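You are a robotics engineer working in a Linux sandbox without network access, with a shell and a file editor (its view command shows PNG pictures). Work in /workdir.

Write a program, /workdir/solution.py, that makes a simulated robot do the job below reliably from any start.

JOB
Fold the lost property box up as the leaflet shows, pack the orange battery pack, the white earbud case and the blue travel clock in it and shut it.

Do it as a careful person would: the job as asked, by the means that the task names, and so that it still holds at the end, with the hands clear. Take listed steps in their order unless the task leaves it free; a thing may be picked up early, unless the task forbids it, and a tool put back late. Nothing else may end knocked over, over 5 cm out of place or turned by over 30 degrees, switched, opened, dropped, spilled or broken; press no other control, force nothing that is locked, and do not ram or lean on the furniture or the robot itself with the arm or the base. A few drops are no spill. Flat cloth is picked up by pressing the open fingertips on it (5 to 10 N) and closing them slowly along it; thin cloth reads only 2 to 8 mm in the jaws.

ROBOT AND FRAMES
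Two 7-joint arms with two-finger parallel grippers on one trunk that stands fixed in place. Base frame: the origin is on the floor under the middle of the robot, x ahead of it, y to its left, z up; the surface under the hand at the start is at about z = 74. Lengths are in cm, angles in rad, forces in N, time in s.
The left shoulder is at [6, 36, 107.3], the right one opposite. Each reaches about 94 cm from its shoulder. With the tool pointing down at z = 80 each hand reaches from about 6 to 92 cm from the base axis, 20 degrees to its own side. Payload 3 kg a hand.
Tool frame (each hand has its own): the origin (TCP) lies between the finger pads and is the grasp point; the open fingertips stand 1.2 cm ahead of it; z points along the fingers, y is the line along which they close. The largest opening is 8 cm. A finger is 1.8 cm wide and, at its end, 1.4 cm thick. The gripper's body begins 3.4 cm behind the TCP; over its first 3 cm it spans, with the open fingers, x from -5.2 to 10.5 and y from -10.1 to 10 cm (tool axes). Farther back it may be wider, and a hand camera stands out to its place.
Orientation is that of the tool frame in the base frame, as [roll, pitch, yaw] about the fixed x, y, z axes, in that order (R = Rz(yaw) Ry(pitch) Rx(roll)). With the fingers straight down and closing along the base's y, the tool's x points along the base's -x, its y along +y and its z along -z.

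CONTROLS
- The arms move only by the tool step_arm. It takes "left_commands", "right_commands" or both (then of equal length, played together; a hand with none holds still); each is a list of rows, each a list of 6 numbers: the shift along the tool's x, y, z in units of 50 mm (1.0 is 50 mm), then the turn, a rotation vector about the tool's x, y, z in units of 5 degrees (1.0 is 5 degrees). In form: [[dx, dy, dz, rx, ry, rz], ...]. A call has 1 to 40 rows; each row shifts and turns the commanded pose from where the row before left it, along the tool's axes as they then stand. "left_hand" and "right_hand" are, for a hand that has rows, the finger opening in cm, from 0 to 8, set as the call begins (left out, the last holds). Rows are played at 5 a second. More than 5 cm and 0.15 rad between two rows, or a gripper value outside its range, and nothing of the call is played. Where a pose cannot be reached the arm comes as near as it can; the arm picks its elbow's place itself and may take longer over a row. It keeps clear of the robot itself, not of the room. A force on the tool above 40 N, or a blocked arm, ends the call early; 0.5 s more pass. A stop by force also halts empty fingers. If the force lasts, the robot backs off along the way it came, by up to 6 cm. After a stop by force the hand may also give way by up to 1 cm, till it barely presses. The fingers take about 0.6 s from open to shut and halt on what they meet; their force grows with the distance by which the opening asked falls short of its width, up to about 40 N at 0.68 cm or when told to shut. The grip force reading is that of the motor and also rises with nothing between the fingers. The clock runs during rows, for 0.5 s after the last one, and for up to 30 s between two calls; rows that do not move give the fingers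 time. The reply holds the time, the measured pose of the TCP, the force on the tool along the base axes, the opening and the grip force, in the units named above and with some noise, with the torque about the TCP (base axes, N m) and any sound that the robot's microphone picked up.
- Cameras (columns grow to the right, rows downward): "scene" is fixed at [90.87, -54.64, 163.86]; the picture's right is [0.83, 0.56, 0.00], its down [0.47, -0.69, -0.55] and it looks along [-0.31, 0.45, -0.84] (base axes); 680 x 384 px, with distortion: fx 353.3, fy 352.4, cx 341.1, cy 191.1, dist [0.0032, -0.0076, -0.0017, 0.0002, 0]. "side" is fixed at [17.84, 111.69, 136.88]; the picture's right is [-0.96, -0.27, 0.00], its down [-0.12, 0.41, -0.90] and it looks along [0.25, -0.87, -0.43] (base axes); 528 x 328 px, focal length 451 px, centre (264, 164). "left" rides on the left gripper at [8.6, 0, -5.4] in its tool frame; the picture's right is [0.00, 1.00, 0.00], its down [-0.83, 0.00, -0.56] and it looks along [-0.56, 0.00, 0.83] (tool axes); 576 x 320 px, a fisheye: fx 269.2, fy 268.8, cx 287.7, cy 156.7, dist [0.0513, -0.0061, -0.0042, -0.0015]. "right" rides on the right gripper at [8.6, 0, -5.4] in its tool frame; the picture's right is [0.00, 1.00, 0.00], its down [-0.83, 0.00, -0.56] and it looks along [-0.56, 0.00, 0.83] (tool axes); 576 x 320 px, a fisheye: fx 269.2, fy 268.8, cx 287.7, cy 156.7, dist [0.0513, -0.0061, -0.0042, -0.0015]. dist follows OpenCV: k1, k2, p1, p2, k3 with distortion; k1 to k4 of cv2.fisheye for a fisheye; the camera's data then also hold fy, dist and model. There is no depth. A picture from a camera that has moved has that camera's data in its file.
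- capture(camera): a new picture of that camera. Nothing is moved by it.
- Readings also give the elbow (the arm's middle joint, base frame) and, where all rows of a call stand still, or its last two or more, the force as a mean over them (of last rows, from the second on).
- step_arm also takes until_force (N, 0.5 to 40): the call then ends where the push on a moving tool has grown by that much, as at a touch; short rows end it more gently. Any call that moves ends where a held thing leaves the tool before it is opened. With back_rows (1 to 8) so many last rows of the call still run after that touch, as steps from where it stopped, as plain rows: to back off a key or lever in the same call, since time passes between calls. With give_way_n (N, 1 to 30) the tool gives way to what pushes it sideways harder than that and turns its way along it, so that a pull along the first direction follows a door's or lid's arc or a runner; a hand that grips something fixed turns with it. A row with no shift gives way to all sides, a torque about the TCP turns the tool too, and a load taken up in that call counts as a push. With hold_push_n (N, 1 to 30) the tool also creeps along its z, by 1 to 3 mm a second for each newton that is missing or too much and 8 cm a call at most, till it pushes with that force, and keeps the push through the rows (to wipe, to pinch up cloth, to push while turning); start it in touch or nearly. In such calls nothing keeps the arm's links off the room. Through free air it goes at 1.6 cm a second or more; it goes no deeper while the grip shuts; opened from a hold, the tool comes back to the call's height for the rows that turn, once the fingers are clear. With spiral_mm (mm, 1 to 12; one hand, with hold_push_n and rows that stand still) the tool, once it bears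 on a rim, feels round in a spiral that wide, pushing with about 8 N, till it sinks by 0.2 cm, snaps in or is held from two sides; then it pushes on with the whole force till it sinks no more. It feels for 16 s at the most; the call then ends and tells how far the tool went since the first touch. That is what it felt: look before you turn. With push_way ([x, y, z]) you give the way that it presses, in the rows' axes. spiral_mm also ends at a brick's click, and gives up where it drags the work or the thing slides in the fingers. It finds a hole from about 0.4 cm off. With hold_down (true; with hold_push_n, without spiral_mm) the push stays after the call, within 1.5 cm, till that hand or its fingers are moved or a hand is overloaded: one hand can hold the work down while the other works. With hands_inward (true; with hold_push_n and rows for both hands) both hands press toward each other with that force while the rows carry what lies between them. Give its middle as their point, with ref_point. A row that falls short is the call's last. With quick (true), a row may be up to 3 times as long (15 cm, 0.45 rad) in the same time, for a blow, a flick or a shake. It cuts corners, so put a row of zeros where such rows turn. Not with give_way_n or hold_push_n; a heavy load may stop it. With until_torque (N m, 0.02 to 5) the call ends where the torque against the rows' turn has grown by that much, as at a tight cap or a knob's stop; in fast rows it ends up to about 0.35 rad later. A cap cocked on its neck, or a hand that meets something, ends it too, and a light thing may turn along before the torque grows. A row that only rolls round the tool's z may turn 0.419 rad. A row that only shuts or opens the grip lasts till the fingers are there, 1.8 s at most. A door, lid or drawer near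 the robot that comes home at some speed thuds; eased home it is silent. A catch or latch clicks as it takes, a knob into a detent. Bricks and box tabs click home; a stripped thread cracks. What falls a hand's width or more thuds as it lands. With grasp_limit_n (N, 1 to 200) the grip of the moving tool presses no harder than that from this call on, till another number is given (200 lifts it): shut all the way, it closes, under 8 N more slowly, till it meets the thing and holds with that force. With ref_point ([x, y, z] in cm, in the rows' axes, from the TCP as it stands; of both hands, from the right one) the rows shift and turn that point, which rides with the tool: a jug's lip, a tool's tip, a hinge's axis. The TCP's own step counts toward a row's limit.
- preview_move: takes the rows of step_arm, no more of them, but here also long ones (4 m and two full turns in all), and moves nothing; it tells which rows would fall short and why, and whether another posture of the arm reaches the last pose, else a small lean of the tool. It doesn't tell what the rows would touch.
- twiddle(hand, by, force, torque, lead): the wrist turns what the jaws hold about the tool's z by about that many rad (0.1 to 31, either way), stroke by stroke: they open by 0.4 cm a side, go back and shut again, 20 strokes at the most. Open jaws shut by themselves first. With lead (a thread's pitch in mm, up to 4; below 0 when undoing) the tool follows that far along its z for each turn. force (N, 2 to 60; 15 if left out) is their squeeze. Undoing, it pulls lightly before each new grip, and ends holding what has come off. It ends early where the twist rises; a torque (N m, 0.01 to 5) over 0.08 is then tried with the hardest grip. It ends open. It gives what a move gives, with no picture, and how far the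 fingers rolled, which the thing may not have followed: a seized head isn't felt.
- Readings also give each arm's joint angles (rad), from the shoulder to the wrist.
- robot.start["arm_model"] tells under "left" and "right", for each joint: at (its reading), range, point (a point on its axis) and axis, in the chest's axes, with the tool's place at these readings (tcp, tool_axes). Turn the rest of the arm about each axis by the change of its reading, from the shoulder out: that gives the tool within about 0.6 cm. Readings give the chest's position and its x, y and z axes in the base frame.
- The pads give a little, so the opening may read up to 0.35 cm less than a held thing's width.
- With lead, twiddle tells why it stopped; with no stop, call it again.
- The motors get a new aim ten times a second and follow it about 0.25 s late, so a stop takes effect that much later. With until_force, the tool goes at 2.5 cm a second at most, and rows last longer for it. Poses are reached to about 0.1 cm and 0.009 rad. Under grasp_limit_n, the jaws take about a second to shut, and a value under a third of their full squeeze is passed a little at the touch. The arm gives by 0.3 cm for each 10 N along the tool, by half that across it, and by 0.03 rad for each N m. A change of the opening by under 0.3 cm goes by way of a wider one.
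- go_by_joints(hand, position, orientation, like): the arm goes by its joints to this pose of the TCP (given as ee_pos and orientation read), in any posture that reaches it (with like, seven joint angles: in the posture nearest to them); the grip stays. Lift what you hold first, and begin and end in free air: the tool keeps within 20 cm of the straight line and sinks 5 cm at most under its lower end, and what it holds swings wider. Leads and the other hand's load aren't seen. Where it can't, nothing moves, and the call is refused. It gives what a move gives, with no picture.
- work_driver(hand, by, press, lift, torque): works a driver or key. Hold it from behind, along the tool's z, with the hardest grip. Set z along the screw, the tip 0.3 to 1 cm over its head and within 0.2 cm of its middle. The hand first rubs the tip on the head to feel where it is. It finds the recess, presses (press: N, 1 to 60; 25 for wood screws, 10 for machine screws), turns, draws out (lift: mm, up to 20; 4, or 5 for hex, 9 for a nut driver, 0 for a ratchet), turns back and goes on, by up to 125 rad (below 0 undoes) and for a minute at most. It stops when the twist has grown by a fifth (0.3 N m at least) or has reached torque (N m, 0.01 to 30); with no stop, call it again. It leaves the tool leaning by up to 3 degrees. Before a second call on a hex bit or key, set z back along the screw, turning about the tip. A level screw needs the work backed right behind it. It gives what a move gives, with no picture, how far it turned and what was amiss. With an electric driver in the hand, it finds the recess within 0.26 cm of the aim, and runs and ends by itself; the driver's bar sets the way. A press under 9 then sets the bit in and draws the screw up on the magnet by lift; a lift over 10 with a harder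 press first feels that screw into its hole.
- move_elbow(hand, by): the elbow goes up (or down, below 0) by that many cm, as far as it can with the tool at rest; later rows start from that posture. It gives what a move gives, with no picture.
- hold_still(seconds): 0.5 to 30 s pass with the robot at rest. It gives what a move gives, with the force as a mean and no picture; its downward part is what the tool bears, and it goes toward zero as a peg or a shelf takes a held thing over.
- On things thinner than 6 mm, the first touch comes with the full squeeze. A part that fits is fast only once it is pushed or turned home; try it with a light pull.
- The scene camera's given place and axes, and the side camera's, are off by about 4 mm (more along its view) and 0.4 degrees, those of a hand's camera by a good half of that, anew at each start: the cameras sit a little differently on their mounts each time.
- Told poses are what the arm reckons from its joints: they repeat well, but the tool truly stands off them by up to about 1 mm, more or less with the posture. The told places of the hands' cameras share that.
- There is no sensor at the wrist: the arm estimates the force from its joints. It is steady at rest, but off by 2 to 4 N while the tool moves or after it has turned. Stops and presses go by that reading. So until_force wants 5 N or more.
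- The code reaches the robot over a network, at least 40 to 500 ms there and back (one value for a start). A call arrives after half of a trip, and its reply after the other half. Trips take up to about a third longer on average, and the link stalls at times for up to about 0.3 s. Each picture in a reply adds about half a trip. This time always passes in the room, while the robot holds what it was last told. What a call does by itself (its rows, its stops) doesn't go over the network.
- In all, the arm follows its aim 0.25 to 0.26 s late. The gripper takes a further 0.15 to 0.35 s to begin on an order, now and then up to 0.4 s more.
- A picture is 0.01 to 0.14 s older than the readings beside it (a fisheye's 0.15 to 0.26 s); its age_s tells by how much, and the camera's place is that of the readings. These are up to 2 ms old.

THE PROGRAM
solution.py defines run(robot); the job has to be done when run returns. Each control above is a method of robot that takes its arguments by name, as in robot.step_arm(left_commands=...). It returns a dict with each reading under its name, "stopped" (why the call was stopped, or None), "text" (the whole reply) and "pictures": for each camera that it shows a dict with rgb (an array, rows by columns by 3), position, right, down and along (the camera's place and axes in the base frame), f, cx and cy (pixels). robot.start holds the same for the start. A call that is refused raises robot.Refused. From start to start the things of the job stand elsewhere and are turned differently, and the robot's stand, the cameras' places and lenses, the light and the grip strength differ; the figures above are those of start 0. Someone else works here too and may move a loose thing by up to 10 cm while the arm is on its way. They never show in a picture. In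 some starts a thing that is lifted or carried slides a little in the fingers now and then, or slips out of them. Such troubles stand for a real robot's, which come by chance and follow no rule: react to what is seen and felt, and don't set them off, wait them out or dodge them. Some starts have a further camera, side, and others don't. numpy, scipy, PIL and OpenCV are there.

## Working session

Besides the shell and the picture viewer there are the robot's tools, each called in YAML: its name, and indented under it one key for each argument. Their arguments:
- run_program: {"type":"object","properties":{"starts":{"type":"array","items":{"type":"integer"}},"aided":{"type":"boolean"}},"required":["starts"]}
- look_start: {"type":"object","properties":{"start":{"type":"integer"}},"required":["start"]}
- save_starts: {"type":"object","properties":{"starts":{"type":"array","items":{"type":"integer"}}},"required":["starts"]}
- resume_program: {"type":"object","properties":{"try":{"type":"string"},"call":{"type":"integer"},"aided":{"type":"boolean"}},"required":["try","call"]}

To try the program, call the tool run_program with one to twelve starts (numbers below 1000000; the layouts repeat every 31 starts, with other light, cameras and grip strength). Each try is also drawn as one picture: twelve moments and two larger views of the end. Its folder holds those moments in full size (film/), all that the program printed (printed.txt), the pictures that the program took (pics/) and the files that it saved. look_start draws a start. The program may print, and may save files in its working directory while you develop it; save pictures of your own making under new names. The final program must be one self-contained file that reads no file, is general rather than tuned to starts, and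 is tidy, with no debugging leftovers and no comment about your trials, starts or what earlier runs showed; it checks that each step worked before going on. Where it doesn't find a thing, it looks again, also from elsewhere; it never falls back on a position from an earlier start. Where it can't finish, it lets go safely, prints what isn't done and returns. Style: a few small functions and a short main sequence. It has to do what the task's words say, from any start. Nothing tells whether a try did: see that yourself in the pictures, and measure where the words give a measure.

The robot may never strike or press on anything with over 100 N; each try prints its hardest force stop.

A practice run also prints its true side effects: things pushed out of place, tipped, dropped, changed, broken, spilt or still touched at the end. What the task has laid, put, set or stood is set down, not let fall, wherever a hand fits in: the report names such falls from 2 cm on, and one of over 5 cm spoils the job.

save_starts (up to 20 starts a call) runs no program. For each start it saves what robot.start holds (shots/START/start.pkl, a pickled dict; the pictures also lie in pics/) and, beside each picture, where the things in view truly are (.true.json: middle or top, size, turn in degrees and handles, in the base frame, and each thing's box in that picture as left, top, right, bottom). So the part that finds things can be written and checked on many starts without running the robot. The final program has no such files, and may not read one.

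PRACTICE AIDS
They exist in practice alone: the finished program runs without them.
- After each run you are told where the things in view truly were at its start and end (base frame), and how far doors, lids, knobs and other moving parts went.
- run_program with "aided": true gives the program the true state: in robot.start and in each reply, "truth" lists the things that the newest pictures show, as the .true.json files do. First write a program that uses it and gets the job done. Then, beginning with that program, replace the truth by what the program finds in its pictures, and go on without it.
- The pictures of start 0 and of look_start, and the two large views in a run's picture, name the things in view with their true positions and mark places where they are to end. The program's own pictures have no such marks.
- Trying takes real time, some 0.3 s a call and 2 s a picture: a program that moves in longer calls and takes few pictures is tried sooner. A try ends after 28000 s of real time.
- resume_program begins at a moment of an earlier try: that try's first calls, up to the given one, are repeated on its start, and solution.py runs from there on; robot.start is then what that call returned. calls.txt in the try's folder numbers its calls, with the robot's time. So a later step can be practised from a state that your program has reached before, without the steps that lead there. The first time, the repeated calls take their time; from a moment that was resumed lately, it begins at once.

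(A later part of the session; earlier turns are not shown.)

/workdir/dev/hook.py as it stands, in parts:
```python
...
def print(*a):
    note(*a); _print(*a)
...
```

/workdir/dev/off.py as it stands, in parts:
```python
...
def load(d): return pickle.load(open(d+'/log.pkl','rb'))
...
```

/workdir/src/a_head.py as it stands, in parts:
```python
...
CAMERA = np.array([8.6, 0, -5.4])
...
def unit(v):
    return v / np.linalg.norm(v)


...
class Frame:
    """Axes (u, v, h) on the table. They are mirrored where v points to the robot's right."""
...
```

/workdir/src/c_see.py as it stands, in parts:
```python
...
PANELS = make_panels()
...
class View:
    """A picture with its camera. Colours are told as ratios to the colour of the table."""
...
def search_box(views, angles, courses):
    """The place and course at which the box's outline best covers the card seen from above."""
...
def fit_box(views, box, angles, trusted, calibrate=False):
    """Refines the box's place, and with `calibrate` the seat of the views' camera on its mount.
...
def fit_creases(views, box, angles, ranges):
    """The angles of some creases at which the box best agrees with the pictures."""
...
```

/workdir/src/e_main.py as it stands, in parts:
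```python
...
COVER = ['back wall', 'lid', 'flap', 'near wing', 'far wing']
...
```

```bash
cd /workdir && python3 -c "
from PIL import Image
d='runs/076_start270/pics/'
n=['243_left','245_right','306_left','308_right','338_left','340_right']
W=Image.new('RGB',(576*2*1,320*3))
for i,k in enumerate(n): W.paste(Image.open(d+k+'.png'),((i%2)*576,(i//2)*320))
W=W.resize((W.width*4//3,W.height*4//3),Image.LANCZOS);W.save('tmp/v270.png')"; cat dev/hook.py
```

```text
# ======================= development hook =======================
import pickle, traceback, base64, time, atexit
np.set_printoptions(precision=2, suppress=True, linewidth=200)
SUBST = SUBST_FLAG
RESUME = RESUME_DATA
_print = print
DETAIL = []
def note(*a): DETAIL.append(' '.join(map(str, a)))
def print(*a):
    note(*a); _print(*a)
LOG, SHOTS, TRUTH, COUNT = [], [], {}, [RESUME[0] if RESUME else 0]
_call, _take, _look, _measure, _locate, _packed = Arms.call, Job.take, Job.look, Job.measure, locate, is_packed
def where():
    skip = ('call', 'hcall', 'play', 'go', 'both', 'grip', 'press', '<lambda>', '<module>', 'where', 'achieve', 'run', 'hrun', 'htake', 'hlook', 'take', 'wait', '<listcomp>', 'hlocate', 'take_both')
    return '/'.join(f.name for f in traceback.extract_stack() if 'solution' in f.filename and f.name not in skip)
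def hcall(self, name, **a):
    COUNT[0] += 1
    r = _call(self, name, **a)
    LOG.append((COUNT[0], where(), name, a, {k: v for k, v in r.items() if k not in ('pictures', 'text')}))
    TRUTH.update({x['name']: x for x in r.get('truth') or []})
    extra = [l for l in r['text'].split('\n') if l and not l.startswith(('time', 'left_', 'right_', 'chest', 'left joints allow', 'right joints allow')) and 'stops so far' not in l and 'as much as was asked' not in l]
    if extra and name != 'capture':
        (note if 'left the tool' in extra[0] or extra == ['heard: click, click'] else print)(f'  !![{COUNT[0]}] {where()}:', ' | '.join(extra)[:150])
    return r
Arms.call = hcall
def htake(self, hand):
    TRUTH_BEFORE = None
    v = _take(self, hand)
    SHOTS.append(dict(n=COUNT[0], tag=where(), hand=hand, picture=v.data, tool=self.arms.pose(hand), opening=self.arms.width(hand), offset=self.offsets[hand].copy(),
                      truth=dict(TRUTH), angles=dict(self.angles), trusted=list(self.trusted), edge=self.edge, box=self.box and (self.box.origin, self.box.course)))
    return v
Job.take = htake
def true_box():
    b = TRUTH.get('lost property box')
    return b and Frame(b['centre'], b['yaw'] - 90)
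def true_angles(box):
    near, far = ('right', 'left')[::box.mirror]
    out = {}
    for name in PANELS:
        t = TRUTH.get('lost property box ' + name.replace('near', near).replace('far', far).replace('flap', 'lid flap').replace('wing', 'lid wing'))
        if t: out[name] = t['now']
    return out
def short(n): return ''.join(w[0] for w in n.split()).upper() if ' ' in n else n
LASTA = {}
def hlook(self, middle=-5):
    _look(self, middle)
    t = true_box()
    if t:
        A = true_angles(t); ch = {n: a for n, a in A.items() if abs(a - LASTA.get(n, 0)) > 2}; LASTA.update(ch)
        d = (self.box.origin - t.origin) @ t.axes
        note(f'[{COUNT[0]}] {where()} box={t.origin[:2]},{wrap(t.course):.0f} err={d[:2]},{wrap(self.box.course - t.course):.1f}', *[f'{short(n)}={a:.0f}' for n, a in ch.items()])
        if SUBST and not self.box.near(t, 0.3, 1.5): self.box = t
        if SUBST: self.angles.update(A)
    else:
        note(f'[{COUNT[0]}] {where()} box={self.box.origin[:2]},{wrap(self.box.course):.1f}')
Job.look = hlook
def hmeasure(self, ranges):
    _measure(self, ranges)
    t = true_box(); A = true_angles(t) if t else {}
    note('   ', *[f'{n}: {self.angles[n]}' + (f' ({A[n]:.0f})' if n in A else '') for n in ranges],
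         *([np.array([sticking_out(v, self.box, self.angles) for v in self.views]) * 100] if self.angles.get('lid', 0) > 50 else []))
Job.measure = hmeasure
def hlocate(job, name):
    hand = _locate(job, name); t = TRUTH.get(name); f = job.things[name]
    note(f'[{COUNT[0]}] {name[:5]} at {f.origin[:2]},{f.course:.0f}', *([f"err={f.origin[:2] - t['centre'][:2]},{wrap(f.course - t['yaw'], 0, 90):.0f}"] if t else []))
    return hand
locate = hlocate
def hpacked(job, name, anywhere):
    got = _packed(job, name, anywhere); t = TRUTH.get(name)
    if t:
        p = (vec(*t['centre']) - job.box.origin) @ job.box.axes; true = bool(np.all(abs(p[:2]) < 8) and p[2] < 4)
        note(f'   {name[:5]} packed: seen {got} true {true} {p}')
        if SUBST: return true
    return got
is_packed = hpacked
_run = run
def run(robot):
    global STEPS
    def wrapped(n, step):
        def hrun(job):
            if RESUME and n < RESUME[1]: return
            if RESUME and n == RESUME[1]:
                job.__dict__.update(pickle.loads(base64.b64decode(RESUME[2])))
                job.box = Frame(*job.box); job.things = {k: Frame(*v) for k, v in job.things.items()}
            state = {k: v for k, v in job.__dict__.items() if k not in ('arms', 'views')}
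            if job.box:
                state.update(box=(job.box.origin, job.box.course), things={k: (v.origin, v.course) for k, v in job.things.items()})
                pickle.dump((COUNT[0], n, state), open(f'state_{n}.pkl', 'wb'))
            if n >= STOP_AT: raise SystemExit
            step(job)
            if n == 0: note('edge', job.edge, 'box', job.box.origin[:2], round(job.box.course), {k[:5]: v.origin[:2] for k, v in job.things.items()})
        return hrun
    STEPS = [(what, wrapped(n, step)) for n, (what, step) in enumerate(STEPS)]
    if 'left_ee_pos' not in robot.start:
        robot.start = robot.hold_still(seconds=0.5); COUNT[0] += 1
    TRUTH.update({x['name']: x for x in robot.start.get('truth') or []})
    try:
        _run(robot)
    except SystemExit:
        pass
    finally:
        pickle.dump((LOG, SHOTS), open('log.pkl', 'wb'))
        open('detail.txt', 'w').write('\n'.join(DETAIL) + '\n')
```

View /workdir/tmp/v270.png

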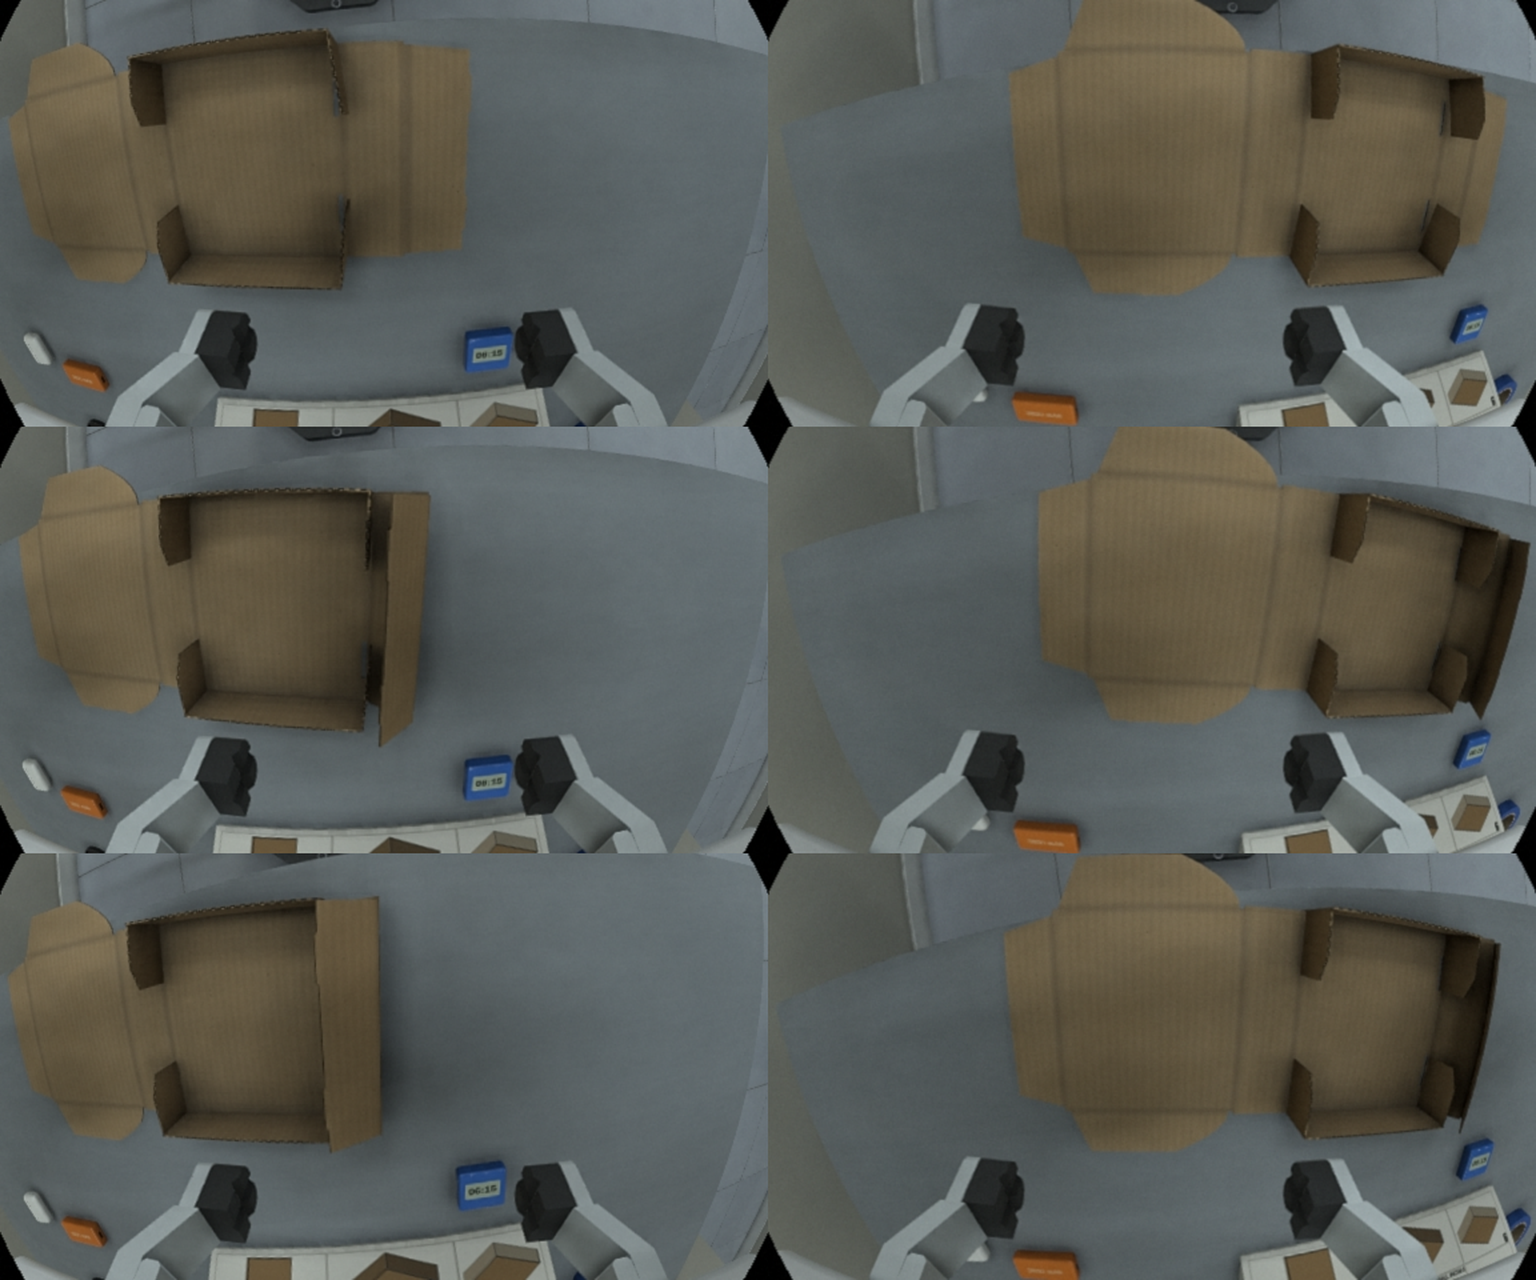

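```bash
cd /workdir && cat src/c_see.py | sed -n 1,260p; cat dev/off.py; cat dev/x.py; cat runs/076_start270/pics/243_left.json
```

```text
# ---------------------------------------------------------------- the shape of the box

def strip(half, v0, v1, half1=None):
    return [(-half, v0), (half, v0), (half1 or half, v1), (-(half1 or half), v1)]


def make_panels():
    """Each panel's parent, a point of its crease, its outward way and its outline, lying flat."""
    panels = {
        'floor': (None, (0, 0), (0, 1), strip(HALF_U, -HALF_V, HALF_V)),
        'front wall': ('floor', (0, HALF_V), (0, 1), strip(9.5, HALF_V, 13.65)),
        'wall top': ('front wall', (0, 13.65), (0, 1), strip(9.1, 13.65, 14.13)),
        'inner wall': ('wall top', (0, 14.13), (0, 1), strip(9.1, 14.13, 19.1)),
        'back wall': ('floor', (0, -HALF_V), (0, -1), strip(9.5, -HALF_V, -13.68)),
        'lid': ('back wall', (0, -13.68), (0, -1), strip(WING_U, -13.68, -29.88)),
        'flap': ('lid', (0, -29.88), (0, -1), strip(8.7, -29.88, -34.4, 7.6)),
    }
    wing = [(9.2, -14.2), (10.9, -15.0), (12.4, -16.7), (13.7, -19.1), (13.7, -27.8), (9.2, -29.4)]
    ear = [(9.75, 8.23), (14.7, 8.23), (14.7, 12.2), (13.7, 14.1), (9.75, 14.1)]
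    for s, side in SIDES.items():
        wall = [(9.6, -8.23), (14.8, -8.23), (14.8, 8.23), (9.6, 8.23)]
        panels[f'{side} side'] = ('floor', (s * HALF_U, 0), (s, 0), [(s * u, v) for u, v in wall])
        panels[f'{side} wing'] = ('lid', (s * WING_U, 0), (s, 0), [(s * u, v) for u, v in wing])
        for e, end in ENDS.items():
            panels[f'{side} {end} ear'] = (f'{side} side', (0, e * 8.23), (0, e), [(s * u, e * v) for u, v in ear])
    return panels


def rim(corners):
    """Points along an outline in the middle of the card's thickness, and the outline's way there."""
    points, ways = [], []
    for a, b in zip(corners, corners[1:] + corners[:1]):
        a, b = vec(*a, 0.1), vec(*b, 0.1)
        n = max(1, round(np.linalg.norm(b - a) / 0.7))
        points += [a + (b - a) * k / n for k in range(n)]
        ways += [unit(b - a) * (k > 0) for k in range(n)]
    return np.array(points), np.array(ways)


SIDES, ENDS = {-1: 'near', 1: 'far'}, {-1: 'back', 1: 'front'}
PANELS = make_panels()
RIMS = {name: rim(panel[3]) for name, panel in PANELS.items()}


def folded(angles):
    """Each panel's rim points, rim ways and normal in (u, v, h) with the creases at these angles."""
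    moves, shapes = {None: (np.eye(3), np.zeros(3))}, {}
    for name, (parent, spot, outward, _) in PANELS.items():
        R, pivot = spin(np.cross(vec(*outward, 0), Z), angles.get(name, 0)), vec(*spot, 0.1)
        P, shift = moves[parent]
        R, shift = moves[name] = P @ R, shift + P @ (pivot - R @ pivot)
        shapes[name] = RIMS[name][0] @ R.T + shift, RIMS[name][1] @ R.T, R[:, 2]
    return shapes


# ---------------------------------------------------------------- pictures

def sample(image, pixels):
    grid = np.atleast_2d(pixels[..., 0]).astype(np.float32), np.atleast_2d(pixels[..., 1]).astype(np.float32)
    out = cv2.remap(image, *grid, cv2.INTER_LINEAR)
    return out.reshape(pixels.shape[:-1] + image.shape[2:])


class View:
    """A picture with its camera. Colours are told as ratios to the colour of the table."""

    def __init__(self, picture, offset=(0,) * 6, tool=None, opening=8.0):
        self.data, self.offset = picture, np.array(offset, float)
        self.axes = np.column_stack([picture[key] for key in ('right', 'down', 'along')])
        self.rgb = picture['rgb'].astype(np.float32) + 3
        self.usable = np.zeros(self.rgb.shape[:2], np.float32)
        self.usable[2:-2, 2:-2] = self.rgb[2:-2, 2:-2].max(2) > 10
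        if tool is not None:
            self.hide_gripper(tool, opening)
        smooth = cv2.GaussianBlur(self.rgb, (0, 0), 0.9)
        ratio = np.log(smooth / self.table_colour(smooth))
        self.rgb /= self.table_colour(smooth)
        self.warm, self.red = ratio[..., 0] - ratio[..., 2], ratio[..., 0] - ratio[..., 1]
        self.light = ratio.mean(2)
        self.tone = np.dstack([self.light, self.warm])
        self.card = np.clip((self.warm - 0.12) / 0.26, 0, 1) * (self.warm < 0.95)

    def hide_gripper(self, tool, opening):
        for s in (-1, 1):
            finger = [(x, s * (opening / 2 + y), z)
                      for x in (-1.3, 1.3) for z, out in ((1.5, 1.9), (-3.4, 3.4)) for y in (-0.3, out)]
            body = [(x, s * y, -3.2) for x in (-3, 2.6) for y in np.linspace(0, 10.5, 8)]
            for part in (finger, body):
                pixels = self.project(tool[0] + np.array(part) @ tool[1].T, np.zeros(6), 1.7)
                cv2.fillConvexPoly(self.usable, cv2.convexHull(pixels.astype(np.int32)), 0)

    def table_colour(self, smooth):
        pixels = self.project(level_grid((42, 84), (-60, 60), 0, 0.7)).reshape(-1, 2)
        colours = sample(smooth, pixels)[sample(self.usable, pixels) > 0.99]
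        if len(colours) < 50:
            colours = smooth[self.usable > 0]
        warm = np.log(colours[:, 0] / colours[:, 2])
        plain = colours[abs(warm - np.percentile(warm, 15)) < 0.1]
        return np.median(plain / plain.mean(1, keepdims=True), 0) * np.median(plain)

    def project(self, points, offset=None, widest=1.15):
        offset = self.offset if offset is None else offset
        tilt = Rotation.from_rotvec(offset[3:], degrees=True).as_matrix()
        local = ((points - self.data['position']) @ self.axes - offset[:3]) @ tilt
        radius = np.hypot(local[..., 0], local[..., 1]) + 1e-9
        t = np.arctan2(radius, local[..., 2])
        k = np.r_[self.data.get('dist', []), np.zeros(5)]
        if self.data.get('model') == 'fisheye':
            bent = np.minimum(t, 1.2)
            out = t * (1 + sum(k[i] * bent ** (2 * i + 2) for i in range(4)))
        else:
            out = np.tan(np.minimum(t, widest))
            out = out * (1 + k[0] * np.minimum(out, 1.4) ** 2 + k[1] * np.minimum(out, 1.4) ** 4)
        scale = np.where(t < widest, out, 3.0) / radius
        focal = vec(self.data['f'], self.data.get('fy', self.data['f']))
        return local[..., :2] * scale[..., None] * focal + vec(self.data['cx'], self.data['cy'])

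    def flat(self, image, grid):
        """The image as it falls on a grid of points, and where it is seen at all."""
        pixels = self.project(grid)
        return sample(image, pixels), sample(self.usable, pixels) > 0.99

    def silhouette(self, box, shapes):
        mask = np.zeros(self.usable.shape, np.uint8)
        for points, _, _ in shapes.values():
            cv2.fillPoly(mask, [np.round(self.project(box.place(points)) * 16).astype(np.int32)], 255, cv2.LINE_AA, 4)
        return mask.astype(np.float32) / 255


def level_grid(xs, ys, height, density):
    """Points on a level plane; rows run with x and columns with y."""
    x, y = np.meshgrid(*(np.arange(a, b, 1 / density) for a, b in (xs, ys)), indexing='ij')
    return np.dstack([x, y, np.full_like(x, TABLE + height)])


PLAN_DENSITY = 2
PLAN = level_grid((20, 115), (-90, 90), 0, PLAN_DENSITY)


def take(arms, hand, offset):
    arms.wait(0.5)
    picture = arms.call('capture', camera=hand)['pictures'][hand]
    return View(picture, offset, arms.pose(hand), arms.width(hand))


def camera_over(frame, u, v, h, pitch=15, cam=180):
    return frame.pose(u, v, h, cam, -pitch * cos(cam), -pitch * sin(cam), CAMERA)


# ---------------------------------------------------------------- finding the table

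def first_line(views, grid):
    """A point of the first row of the grid along which the colour changes from end to end."""
    changes = []
    for view in views:
        colour, seen = view.flat(np.log(cv2.GaussianBlur(view.rgb, (0, 0), 0.8) + 0.05), grid)
        seen &= cv2.dilate(view.flat(view.warm, grid)[0], np.ones((7, 3))) < 0.36
        colour = cv2.blur(colour, (5, 1))
        changes.append(np.ma.array(np.linalg.norm(colour[4:] - colour[:-4], axis=2), mask=~(seen[4:] & seen[:-4])))
    changes = np.ma.hstack(changes)
    strength = np.ma.median(changes, 1).filled(0) * (changes.count(1) > 30)
    first = np.argmax(strength > max(0.045, 0.45 * strength.max()))
    return grid[2 + first + strength[first:first + 5].argmax(), 0]


def find_edge(views, box):
    """The x of the table's near edge."""
    return first_line(views, level_grid((25, box.origin[0]), (-44, 54), 0, 4)[::-1])[0]


def free_table(views, box, edge):
    """The cells of the plan that show bare table: plain ground that joins the blank without a line between."""
    across = level_grid((edge + 2, edge + 26), (44, 90), 0, 4).transpose(1, 0, 2)
    left, right = first_line(views[0::2], across)[1], first_line(views[1::2], across * vec(1, -1, 1))[1]
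    lines = seen = False
    for view in views:
        colour, visible = view.flat(cv2.GaussianBlur(np.log(view.rgb + 0.05), (0, 0), 1.2), PLAN)
        change = cv2.morphologyEx(colour, cv2.MORPH_GRADIENT, np.ones((3, 3))).max(2)
        visible = cv2.erode(visible.astype(np.uint8), np.ones((3, 3))) > 0
        lines, seen = lines | visible & (change > 0.1), seen | visible
    on_table = (PLAN[..., 0] > edge + 1) & (PLAN[..., 1] < left - 1) & (PLAN[..., 1] > right + 1)
    plain = cv2.morphologyEx((seen & ~lines & on_table).astype(np.uint8), cv2.MORPH_OPEN, np.ones((7, 7)))
    _, regions = cv2.connectedComponents(plain, connectivity=4)
    blank = footprint(box, folded({}), PLAN)
    beside = cv2.dilate(blank, np.ones((15, 15))) > blank
    return np.isin(regions, regions[beside]) & (plain > 0)


# ---------------------------------------------------------------- finding the box

def footprint(box, shapes, grid):
    mask = np.zeros(grid.shape[:2], np.uint8)
    cell = grid[1, 0, 0] - grid[0, 0, 0]
    for points, _, _ in shapes.values():
        cells = (box.place(points) - grid[0, 0])[:, 1::-1] / cell
        cv2.fillPoly(mask, [np.round(cells * 16).astype(np.int32)], 1, cv2.LINE_8, 4)
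    return mask


def search_box(views, angles, courses):
    """The place and course at which the box's outline best covers the card seen from above."""
    grid = level_grid((-10, 140), (-105, 105), 0.2, 1.5)
    votes, count = 0, 0
    for view in views:
        card, seen = view.flat(view.card, grid)
        votes, count = votes + (2 * card - 1) * seen, count + seen
    votes = (votes / np.maximum(count, 1)).astype(np.float32)
    window, shapes, best = level_grid((-40, 40), (-40, 40), 0, 1.5), folded(angles), (-np.inf, None)
    for course in courses:
        inside = footprint(Frame((0, 0), course), shapes, window)
        template = 2.0 * inside - cv2.dilate(inside, np.ones((7, 7), np.uint8))
        _, score, _, (column, row) = cv2.minMaxLoc(cv2.matchTemplate(votes, template.astype(np.float32), cv2.TM_CCORR))
        if score > best[0]:
            best = score, Frame(grid[row, column] - window[0, 0], course)
    return best[1]


def match_rim(view, box, shapes, trusted, span):
    """Pairs points of the box's outline with the card's edge, sought within `span` pixels."""
    points, ways = (np.vstack([shapes[name][i] for name in trusted]) for i in (0, 1))
    normals = np.vstack([np.tile(shapes[name][2], (len(shapes[name][0]), 1)) for name in trusted])
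    pixels = view.project(box.place(points))
    along = view.project(box.place(points + ways * 0.2)) - pixels
    length = np.linalg.norm(along, axis=1)
    out = along[:, ::-1] * vec(1, -1) / (length[:, None] + 1e-9)
    mask = view.silhouette(box, shapes)
    sense = sample(mask, pixels - 3.5 * out) - sample(mask, pixels + 3.5 * out)
    out *= np.sign(sense)[:, None]
    face = ((view.project(box.place(points + normals * 0.1)) - pixels) * out).sum(1)
    points = points + normals * 0.1 * np.sign(face)[:, None]
    keep = (abs(sense) > 0.95) & (length > 0.4) & (sample(view.usable, pixels) > 0.99)
    points, pixels, out = points[keep], pixels[keep], out[keep]
    if not keep.any():
        return points, pixels, out, 0
    steps = np.arange(-span - 5, span + 5.1, 0.5)
    lines = pixels[:, None] + steps[:, None] * out[:, None]
    card, seen = sample(view.card, lines), sample(view.usable, lines)
    brown = sample(view.rgb[..., 0] - view.rgb[..., 2], lines)
    drop = cv2.filter2D(card, -1, np.r_[np.ones(7), 0, -np.ones(7)][None] / 7)
    at = 10 + (drop - 0.01 * abs(steps))[:, 10:-10].argmax(1)
    each = np.arange(len(at))
    around = (each[:, None], at[:, None] + np.arange(-9, 10))
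    inner, outer = brown[around][:, :4].mean(1), brown[around][:, -4:].mean(1)
    shift = steps[at] + 5.5 * ((brown[around][:, 4:-4].mean(1) - outer) / np.maximum(inner - outer, 0.05) - 0.5)
    found = (drop[each, at] > 0.55) & (seen[around].min(1) > 0.99)
    return points[found], (pixels + shift[:, None] * out)[found], out[found], len(at)


def fit_box(views, box, angles, trusted, calibrate=False):
    """Refines the box's place, and with `calibrate` the seat of the views' camera on its mount.

    Returns the box and the share of its outline that was found where it should be.
    """
    shapes = folded(angles)
    for span in (20, 10, 4, 3):
        matches = [match_rim(view, box, shapes, trusted, span) for view in views]
        if sum(len(match[0]) for match in matches) < 15:
            return box, 0.0
import sys,json,glob,pickle,time
exec(''.join(open(f'/workdir/src/{n}.py').read() for n in ('a_head','b_arms','c_see','d_steps','e_main')))
np.set_printoptions(precision=2,suppress=True,linewidth=200,legacy='1.25')
EDGES=[35,50,45,35,45,45,45,45,40,45,40,45,45,45,40,45,50,40,55,40,50,45,40,50,40,50,45,50,40,40,45]
def load(d): return pickle.load(open(d+'/log.pkl','rb'))
def startno(d): return int(d.split('start')[-1].split('_')[0])
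def mkview(s,cal=True): return View(s['picture'],s['offset'] if cal else (0,)*6,s['tool'],s['opening'])
def tbox(s):
    b=s['truth']['lost property box']; return Frame(b['centre'],b['yaw']-90)
def tangles(s):
    near,far=('right','left')[::tbox(s).mirror]; out={}
    for name in PANELS:
        t=s['truth'].get('lost property box '+name.replace('near',near).replace('far',far).replace('flap','lid flap').replace('wing','lid wing'))
        if t: out[name]=t['now']
    return out
def bright(rgb): return np.clip(rgb[...,::-1]*(230/np.percentile(rgb,98)),0,255).astype(np.uint8)
def grid_out(ims,cols,f='/workdir/tmp/a.png'):
    H=max(i.shape[0] for i in ims); W=max(i.shape[1] for i in ims)
    ims=[cv2.copyMakeBorder(i,0,H-i.shape[0],0,W-i.shape[1],0) for i in ims]
    while len(ims)%cols: ims.append(ims[0]*0)
    cv2.imwrite(f,np.vstack([np.hstack(ims[i:i+cols]) for i in range(0,len(ims),cols)]))
"""x.py FILE: solution.py = core + hook helpers + experiment body (defines body(job))"""
import sys,subprocess
subprocess.run(['python3','/workdir/dev/mk.py']+sys.argv[2:],check=True)
s=open('/workdir/solution.py').read()
s+='''
def state(job, tag=''):
    t = true_box(); A = true_angles(t); ch = {n: a for n, a in A.items() if abs(a - LASTA.get(n, -99)) > 0.9}; LASTA.update(ch)
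    r = job.arms.readings; h = (job.arms.last_moved or ['left'])[0]
    p, R = job.arms.pose(h)
    print(tag, (p + R[:, 2] * 1.2 - t.origin) @ t.axes, 'F', np.round(r[h + '_wrist_force']), r[h + '_gripper_width'], r[h + '_grasp_force'], *[f'{short(n)}={a:.0f}' for n, a in ch.items()])
'''+open(sys.argv[1]).read()+'''
def run(robot):
    robot.start = robot.hold_still(seconds=0.5)
    TRUTH.update({x['name']: x for x in robot.start.get('truth') or []})
    job = Job(robot); job.box = true_box() or Frame((59.1, 17), 91); job.angles = true_angles(job.box)
    try:
        body(job)
    except (Trouble, Unfinished) as e:
        print("FAILED", e)
    finally:
        pickle.dump((LOG, SHOTS), open('log.pkl', 'wb'))
        open('detail.txt', 'w').write('\\n'.join(DETAIL) + '\\n')
'''
open('/workdir/solution.py','w').write(s)
{"position": [45.33, 10.26, 104.94], "right": [0.0787, 0.9969, -0.0009], "down": [0.9386, -0.0737, 0.337], "along": [0.3358, -0.0274, -0.9415], "f": 269.2, "cx": 287.7, "cy": 156.7, "fy": 268.8, "dist": [0.0513, -0.0061, -0.0042, -0.0015], "model": "fisheye", "age_s": 0.181}
```

View /workdir/runs/076_start270/film/09_465s.png

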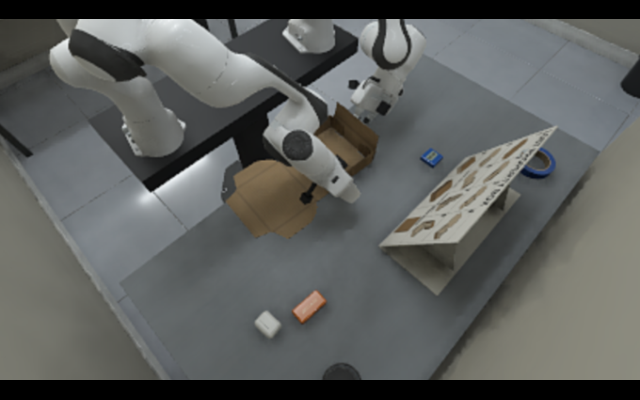

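```bash
cd /workdir && sed -n 260,348p src/c_see.py && cat > tmp/rec.py <<'E'
exec(open('/workdir/dev/off.py').read())
from PIL import Image
def V(d,n,off=(0,)*6):
    p=json.load(open(f'{d}/pics/{n}.json')); p={k:(np.array(v) if isinstance(v,list) else v) for k,v in p.items()}
    p['rgb']=np.array(Image.open(f'{d}/pics/{n}.png').convert('RGB'))
    x=unit(-0.56*p['along']-0.83*p['down']); z=unit(0.83*p['along']-0.56*p['down']); R=np.column_stack([x,np.cross(z,x),z])
    return View(p,off,(p['position']-R@CAMERA,R),8.0)
d='/workdir/runs/076_start270'
vs=[V(d,'077_left'),V(d,'079_right')]
box=Frame((50,-2),90); box,s=fit_box(vs,search_box(vs,{},90+np.arange(-20,21,4)),{},list(PANELS)); print(box.origin,box.course,s)
off={}
for hand,names in (('left',['083_left','090_left','097_left']),('right',['086_right','092_right','099_right'])):
    views=[V(d,n) for n in names]; b,s=fit_box(views,box,{},list(PANELS),calibrate=True); off[hand]=views[0].offset; print(hand,off[hand].tolist(),s)
ang={'near side':90,'far side':90}
tr=['front wall','inner wall']+COVER
for a,b in ((104,106),(124,126),(145,147),(165,167),(185,187),(204,206),(223,225),(243,245)):
    vs=[V(d,f'{a}_left',off['left']),V(d,f'{b}_right',off['right'])]
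    A={} if a<140 else {'far side':90} if a<160 else dict(ang)
    for k,n in zip((185,204,223,243),('far back ear','near back ear','near front ear','far front ear')):
        if a>=k: A[n]=90
    box,s=fit_box(vs,box,A,tr); print(a,box.origin,round(box.course,2),round(s,2),fit_creases(vs,box,A,{n:(0,110) for n in A}) if A else '')
E
python3 tmp/rec.py
```

```text
< truncated: earlier output is in /tmp/bash_jobs.1000/ebef57fb7726/stdout >
ews if calibrate else ():
            view.offset = x[3:]
    return box, share


def edge_strength(view, box, shape):
    """How strongly the picture changes across a panel's outline, summed along it."""
    pixels = view.project(box.place(shape[0]))
    along = view.project(box.place(shape[0] + shape[1] * 0.2)) - pixels
    across = along[:, ::-1] * vec(1, -1) / (np.linalg.norm(along, axis=1, keepdims=True) + 0.3)
    change = np.linalg.norm(sample(view.tone, pixels + 1.5 * across) - sample(view.tone, pixels - 1.5 * across), axis=1)
    return (np.minimum(change, 0.3) * (sample(view.usable, pixels) > 0.99)).sum()


def mismatch(view, box, shapes):
    """The number of pixels in which the box's silhouette and the card seen differ."""
    return (abs(view.silhouette(box, shapes) - view.card) * view.usable).sum()


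def sticking_out(view, box, angles):
    """The area of card seen close beside the box's silhouette, as a share of the silhouette."""
    mask = view.silhouette(box, folded(angles))
    ring = cv2.dilate(mask, np.ones((41, 41))) - cv2.dilate(mask, np.ones((11, 11)))
    return (ring * view.card * view.usable).sum() / (mask.sum() + 1)


def fit_creases(views, box, angles, ranges):
    """The angles of some creases at which the box best agrees with the pictures."""
    @functools.cache
    def agreement(values):
        shapes = folded({**angles, **dict(zip(ranges, values))})
        return sum(sum(edge_strength(view, box, shapes[name]) for name in ranges) - 0.004 * mismatch(view, box, shapes)
                   for view in views)

    best = max(itertools.product(*(range(a, b + 1, 2 if len(ranges) == 1 else 10) for a, b in ranges.values())), key=agreement)
    for step in (4, 4, 2, 2, 1):
        best = max(itertools.product(*((value - step, value, value + step) for value in best)), key=agreement)
    return dict(zip(ranges, best))


# ---------------------------------------------------------------- finding the things

def thing_colour(view, name):
    if 'orange' in name:
        return (view.warm > 0.85) & (view.red > 0.33)
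    if 'blue' in name:
        return view.warm < -0.28
    plain = (abs(view.warm) < 0.2) * view.usable
    level = cv2.blur(view.light * plain, (151, 151)) / np.maximum(cv2.blur(plain, (151, 151)), 0.4)
    return (view.light - level > 0.17) & (view.warm > -0.12) & (view.warm < 0.26)


def find_thing(view, name, size, xs, ys, floor=0.0):
    """The best match for the thing within the bounds: (misfit, middle, course of its length)."""
    length, width, height = size
    colour = cv2.morphologyEx(thing_colour(view, name).astype(np.uint8), cv2.MORPH_OPEN, np.ones((3, 3), np.uint8))
    colour = cv2.morphologyEx(colour, cv2.MORPH_CLOSE, np.ones((5, 5), np.uint8))
    top, foot = level_grid(xs, ys, floor + height - 0.25, 5), level_grid(xs, ys, floor + 0.35, 5)
    found = []
    for contour in cv2.findContours(colour, cv2.RETR_EXTERNAL, cv2.CHAIN_APPROX_SIMPLE)[0]:
        if not 100 < cv2.contourArea(cv2.convexHull(contour)) < 40000:
            continue
        blob = cv2.fillConvexPoly(np.zeros(colour.shape, np.float32), cv2.convexHull(contour), 1)
        cells = np.argwhere((view.flat(blob, top)[0] > 0.5) & (view.flat(blob, foot)[0] > 0.5)).astype(np.float32)
        if len(cells) < 5 * length * width:
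            continue
        middle, sides, angle = cv2.minAreaRect(cells)
        ring = (cv2.dilate(blob, np.ones((15, 15))) - cv2.dilate(blob, np.ones((7, 7)))) * view.usable > 0
        misfit = abs(max(sides) / 5 - length) + abs(min(sides) / 5 - width)
        misfit += 6 * colour[ring].sum() / (ring.sum() + 1) + 4 * max(0, 0.9 - len(cells) / (sides[0] * sides[1] + 1))
        misfit += 20 * (1 - view.usable[cv2.dilate(blob, np.ones((5, 5))) > 0].mean())
        middle = top[0, 0] * vec(1, 1, 0) + vec(middle[0] / 5, middle[1] / 5, TABLE)
        found.append((misfit, middle, angle + 90 * (sides[0] < sides[1])))
    return min(found, key=lambda match: match[0], default=(np.inf, None, None))
Still running in the background as job /tmp/bash_jobs.1000/ebef57fb7726 (pid 14657).
```

```bash
cat /tmp/bash_jobs.1000/ebef57fb7726/rc 2>/dev/null; tail -n 14 /tmp/bash_jobs.1000/ebef57fb7726/stdout | cut -c1-220; cat /tmp/bash_jobs.1000/ebef57fb7726/stderr; ps aux --sort=-%cpu | head -5 | cut -c1-200; uptime
```

```text
        if not 100 < cv2.contourArea(cv2.convexHull(contour)) < 40000:
            continue
        blob = cv2.fillConvexPoly(np.zeros(colour.shape, np.float32), cv2.convexHull(contour), 1)
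        cells = np.argwhere((view.flat(blob, top)[0] > 0.5) & (view.flat(blob, foot)[0] > 0.5)).astype(np.float32)
        if len(cells) < 5 * length * width:
            continue
        middle, sides, angle = cv2.minAreaRect(cells)
        ring = (cv2.dilate(blob, np.ones((15, 15))) - cv2.dilate(blob, np.ones((7, 7)))) * view.usable > 0
        misfit = abs(max(sides) / 5 - length) + abs(min(sides) / 5 - width)
        misfit += 6 * colour[ring].sum() / (ring.sum() + 1) + 4 * max(0, 0.9 - len(cells) / (sides[0] * sides[1] + 1))
        misfit += 20 * (1 - view.usable[cv2.dilate(blob, np.ones((5, 5))) > 0].mean())
        middle = top[0, 0] * vec(1, 1, 0) + vec(middle[0] / 5, middle[1] / 5, TABLE)
        found.append((misfit, middle, angle + 90 * (sides[0] < sides[1])))
    return min(found, key=lambda match: match[0], default=(np.inf, None, None))
USER       PID %CPU %MEM    VSZ   RSS TTY      STAT START   TIME COMMAND
root     13130  0.4  0.0      0     0 ?        I    Dec23   0:40 [kdamond.0]
root         1  0.4  0.3  68016 14436 ?        S<Ll Dec23   5:15 /process_api --firecracker-init --addr 0.0.0.0:2024 --max-ws-buffer-size 32768 --block-local-connections --log-vsock-port 5002 --contro
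 02:00:58 up 20:00,  0 users,  load average: 1.00, 0.88, 0.53
```

```bash
kill -- -$(cat /tmp/bash_jobs.1000/ebef57fb7726/pid); cd /workdir && sed -i "s/fit_creases(vs,box,A,{n:(0,110) for n in A}) if A else ''/[(n[:11],fit_creases(vs,box,A,{n:(60,110)})[n]) for n in A] if a>240 else ''/" tmp/rec.py && timeout 120 python3 -u tmp/rec.py
```

```text
[50.07 -2.25 74.  ] 89.78815989627377 0.8496932515337423
left [-0.08237571279509244, -0.10628381101086018, 0.27649117602536954, -0.039786692534841565, -0.012195169134272687, 0.4193926299570856] 0.9362745098039216
right [-0.2532220318571909, -0.14953851506899427, 0.4641643983289834, -0.3068415501067431, 0.20147733386142658, 0.19895053964008635] 0.9466019417475728
104 [50.04 -2.38 74.  ] 89.53 0.95 
124 [50.25 -2.1  74.  ] 88.33 0.93 
145 [50.37 -2.01 74.  ] 87.71 0.94 
165 [50.23 -2.12 74.  ] 86.85 0.92 
185 [50.41 -2.02 74.  ] 86.38 0.94 
204 [50.51 -2.17 74.  ] 85.82 0.96 
223 [50.49 -2.18 74.  ] 85.78 0.93 
243 [50.59 -2.19 74.  ] 85.79 0.93 [('near side', 85), ('far side', 85), ('far back ea', 89), ('near back e', 90), ('near front ', 82), ('far front e', 83)]
```

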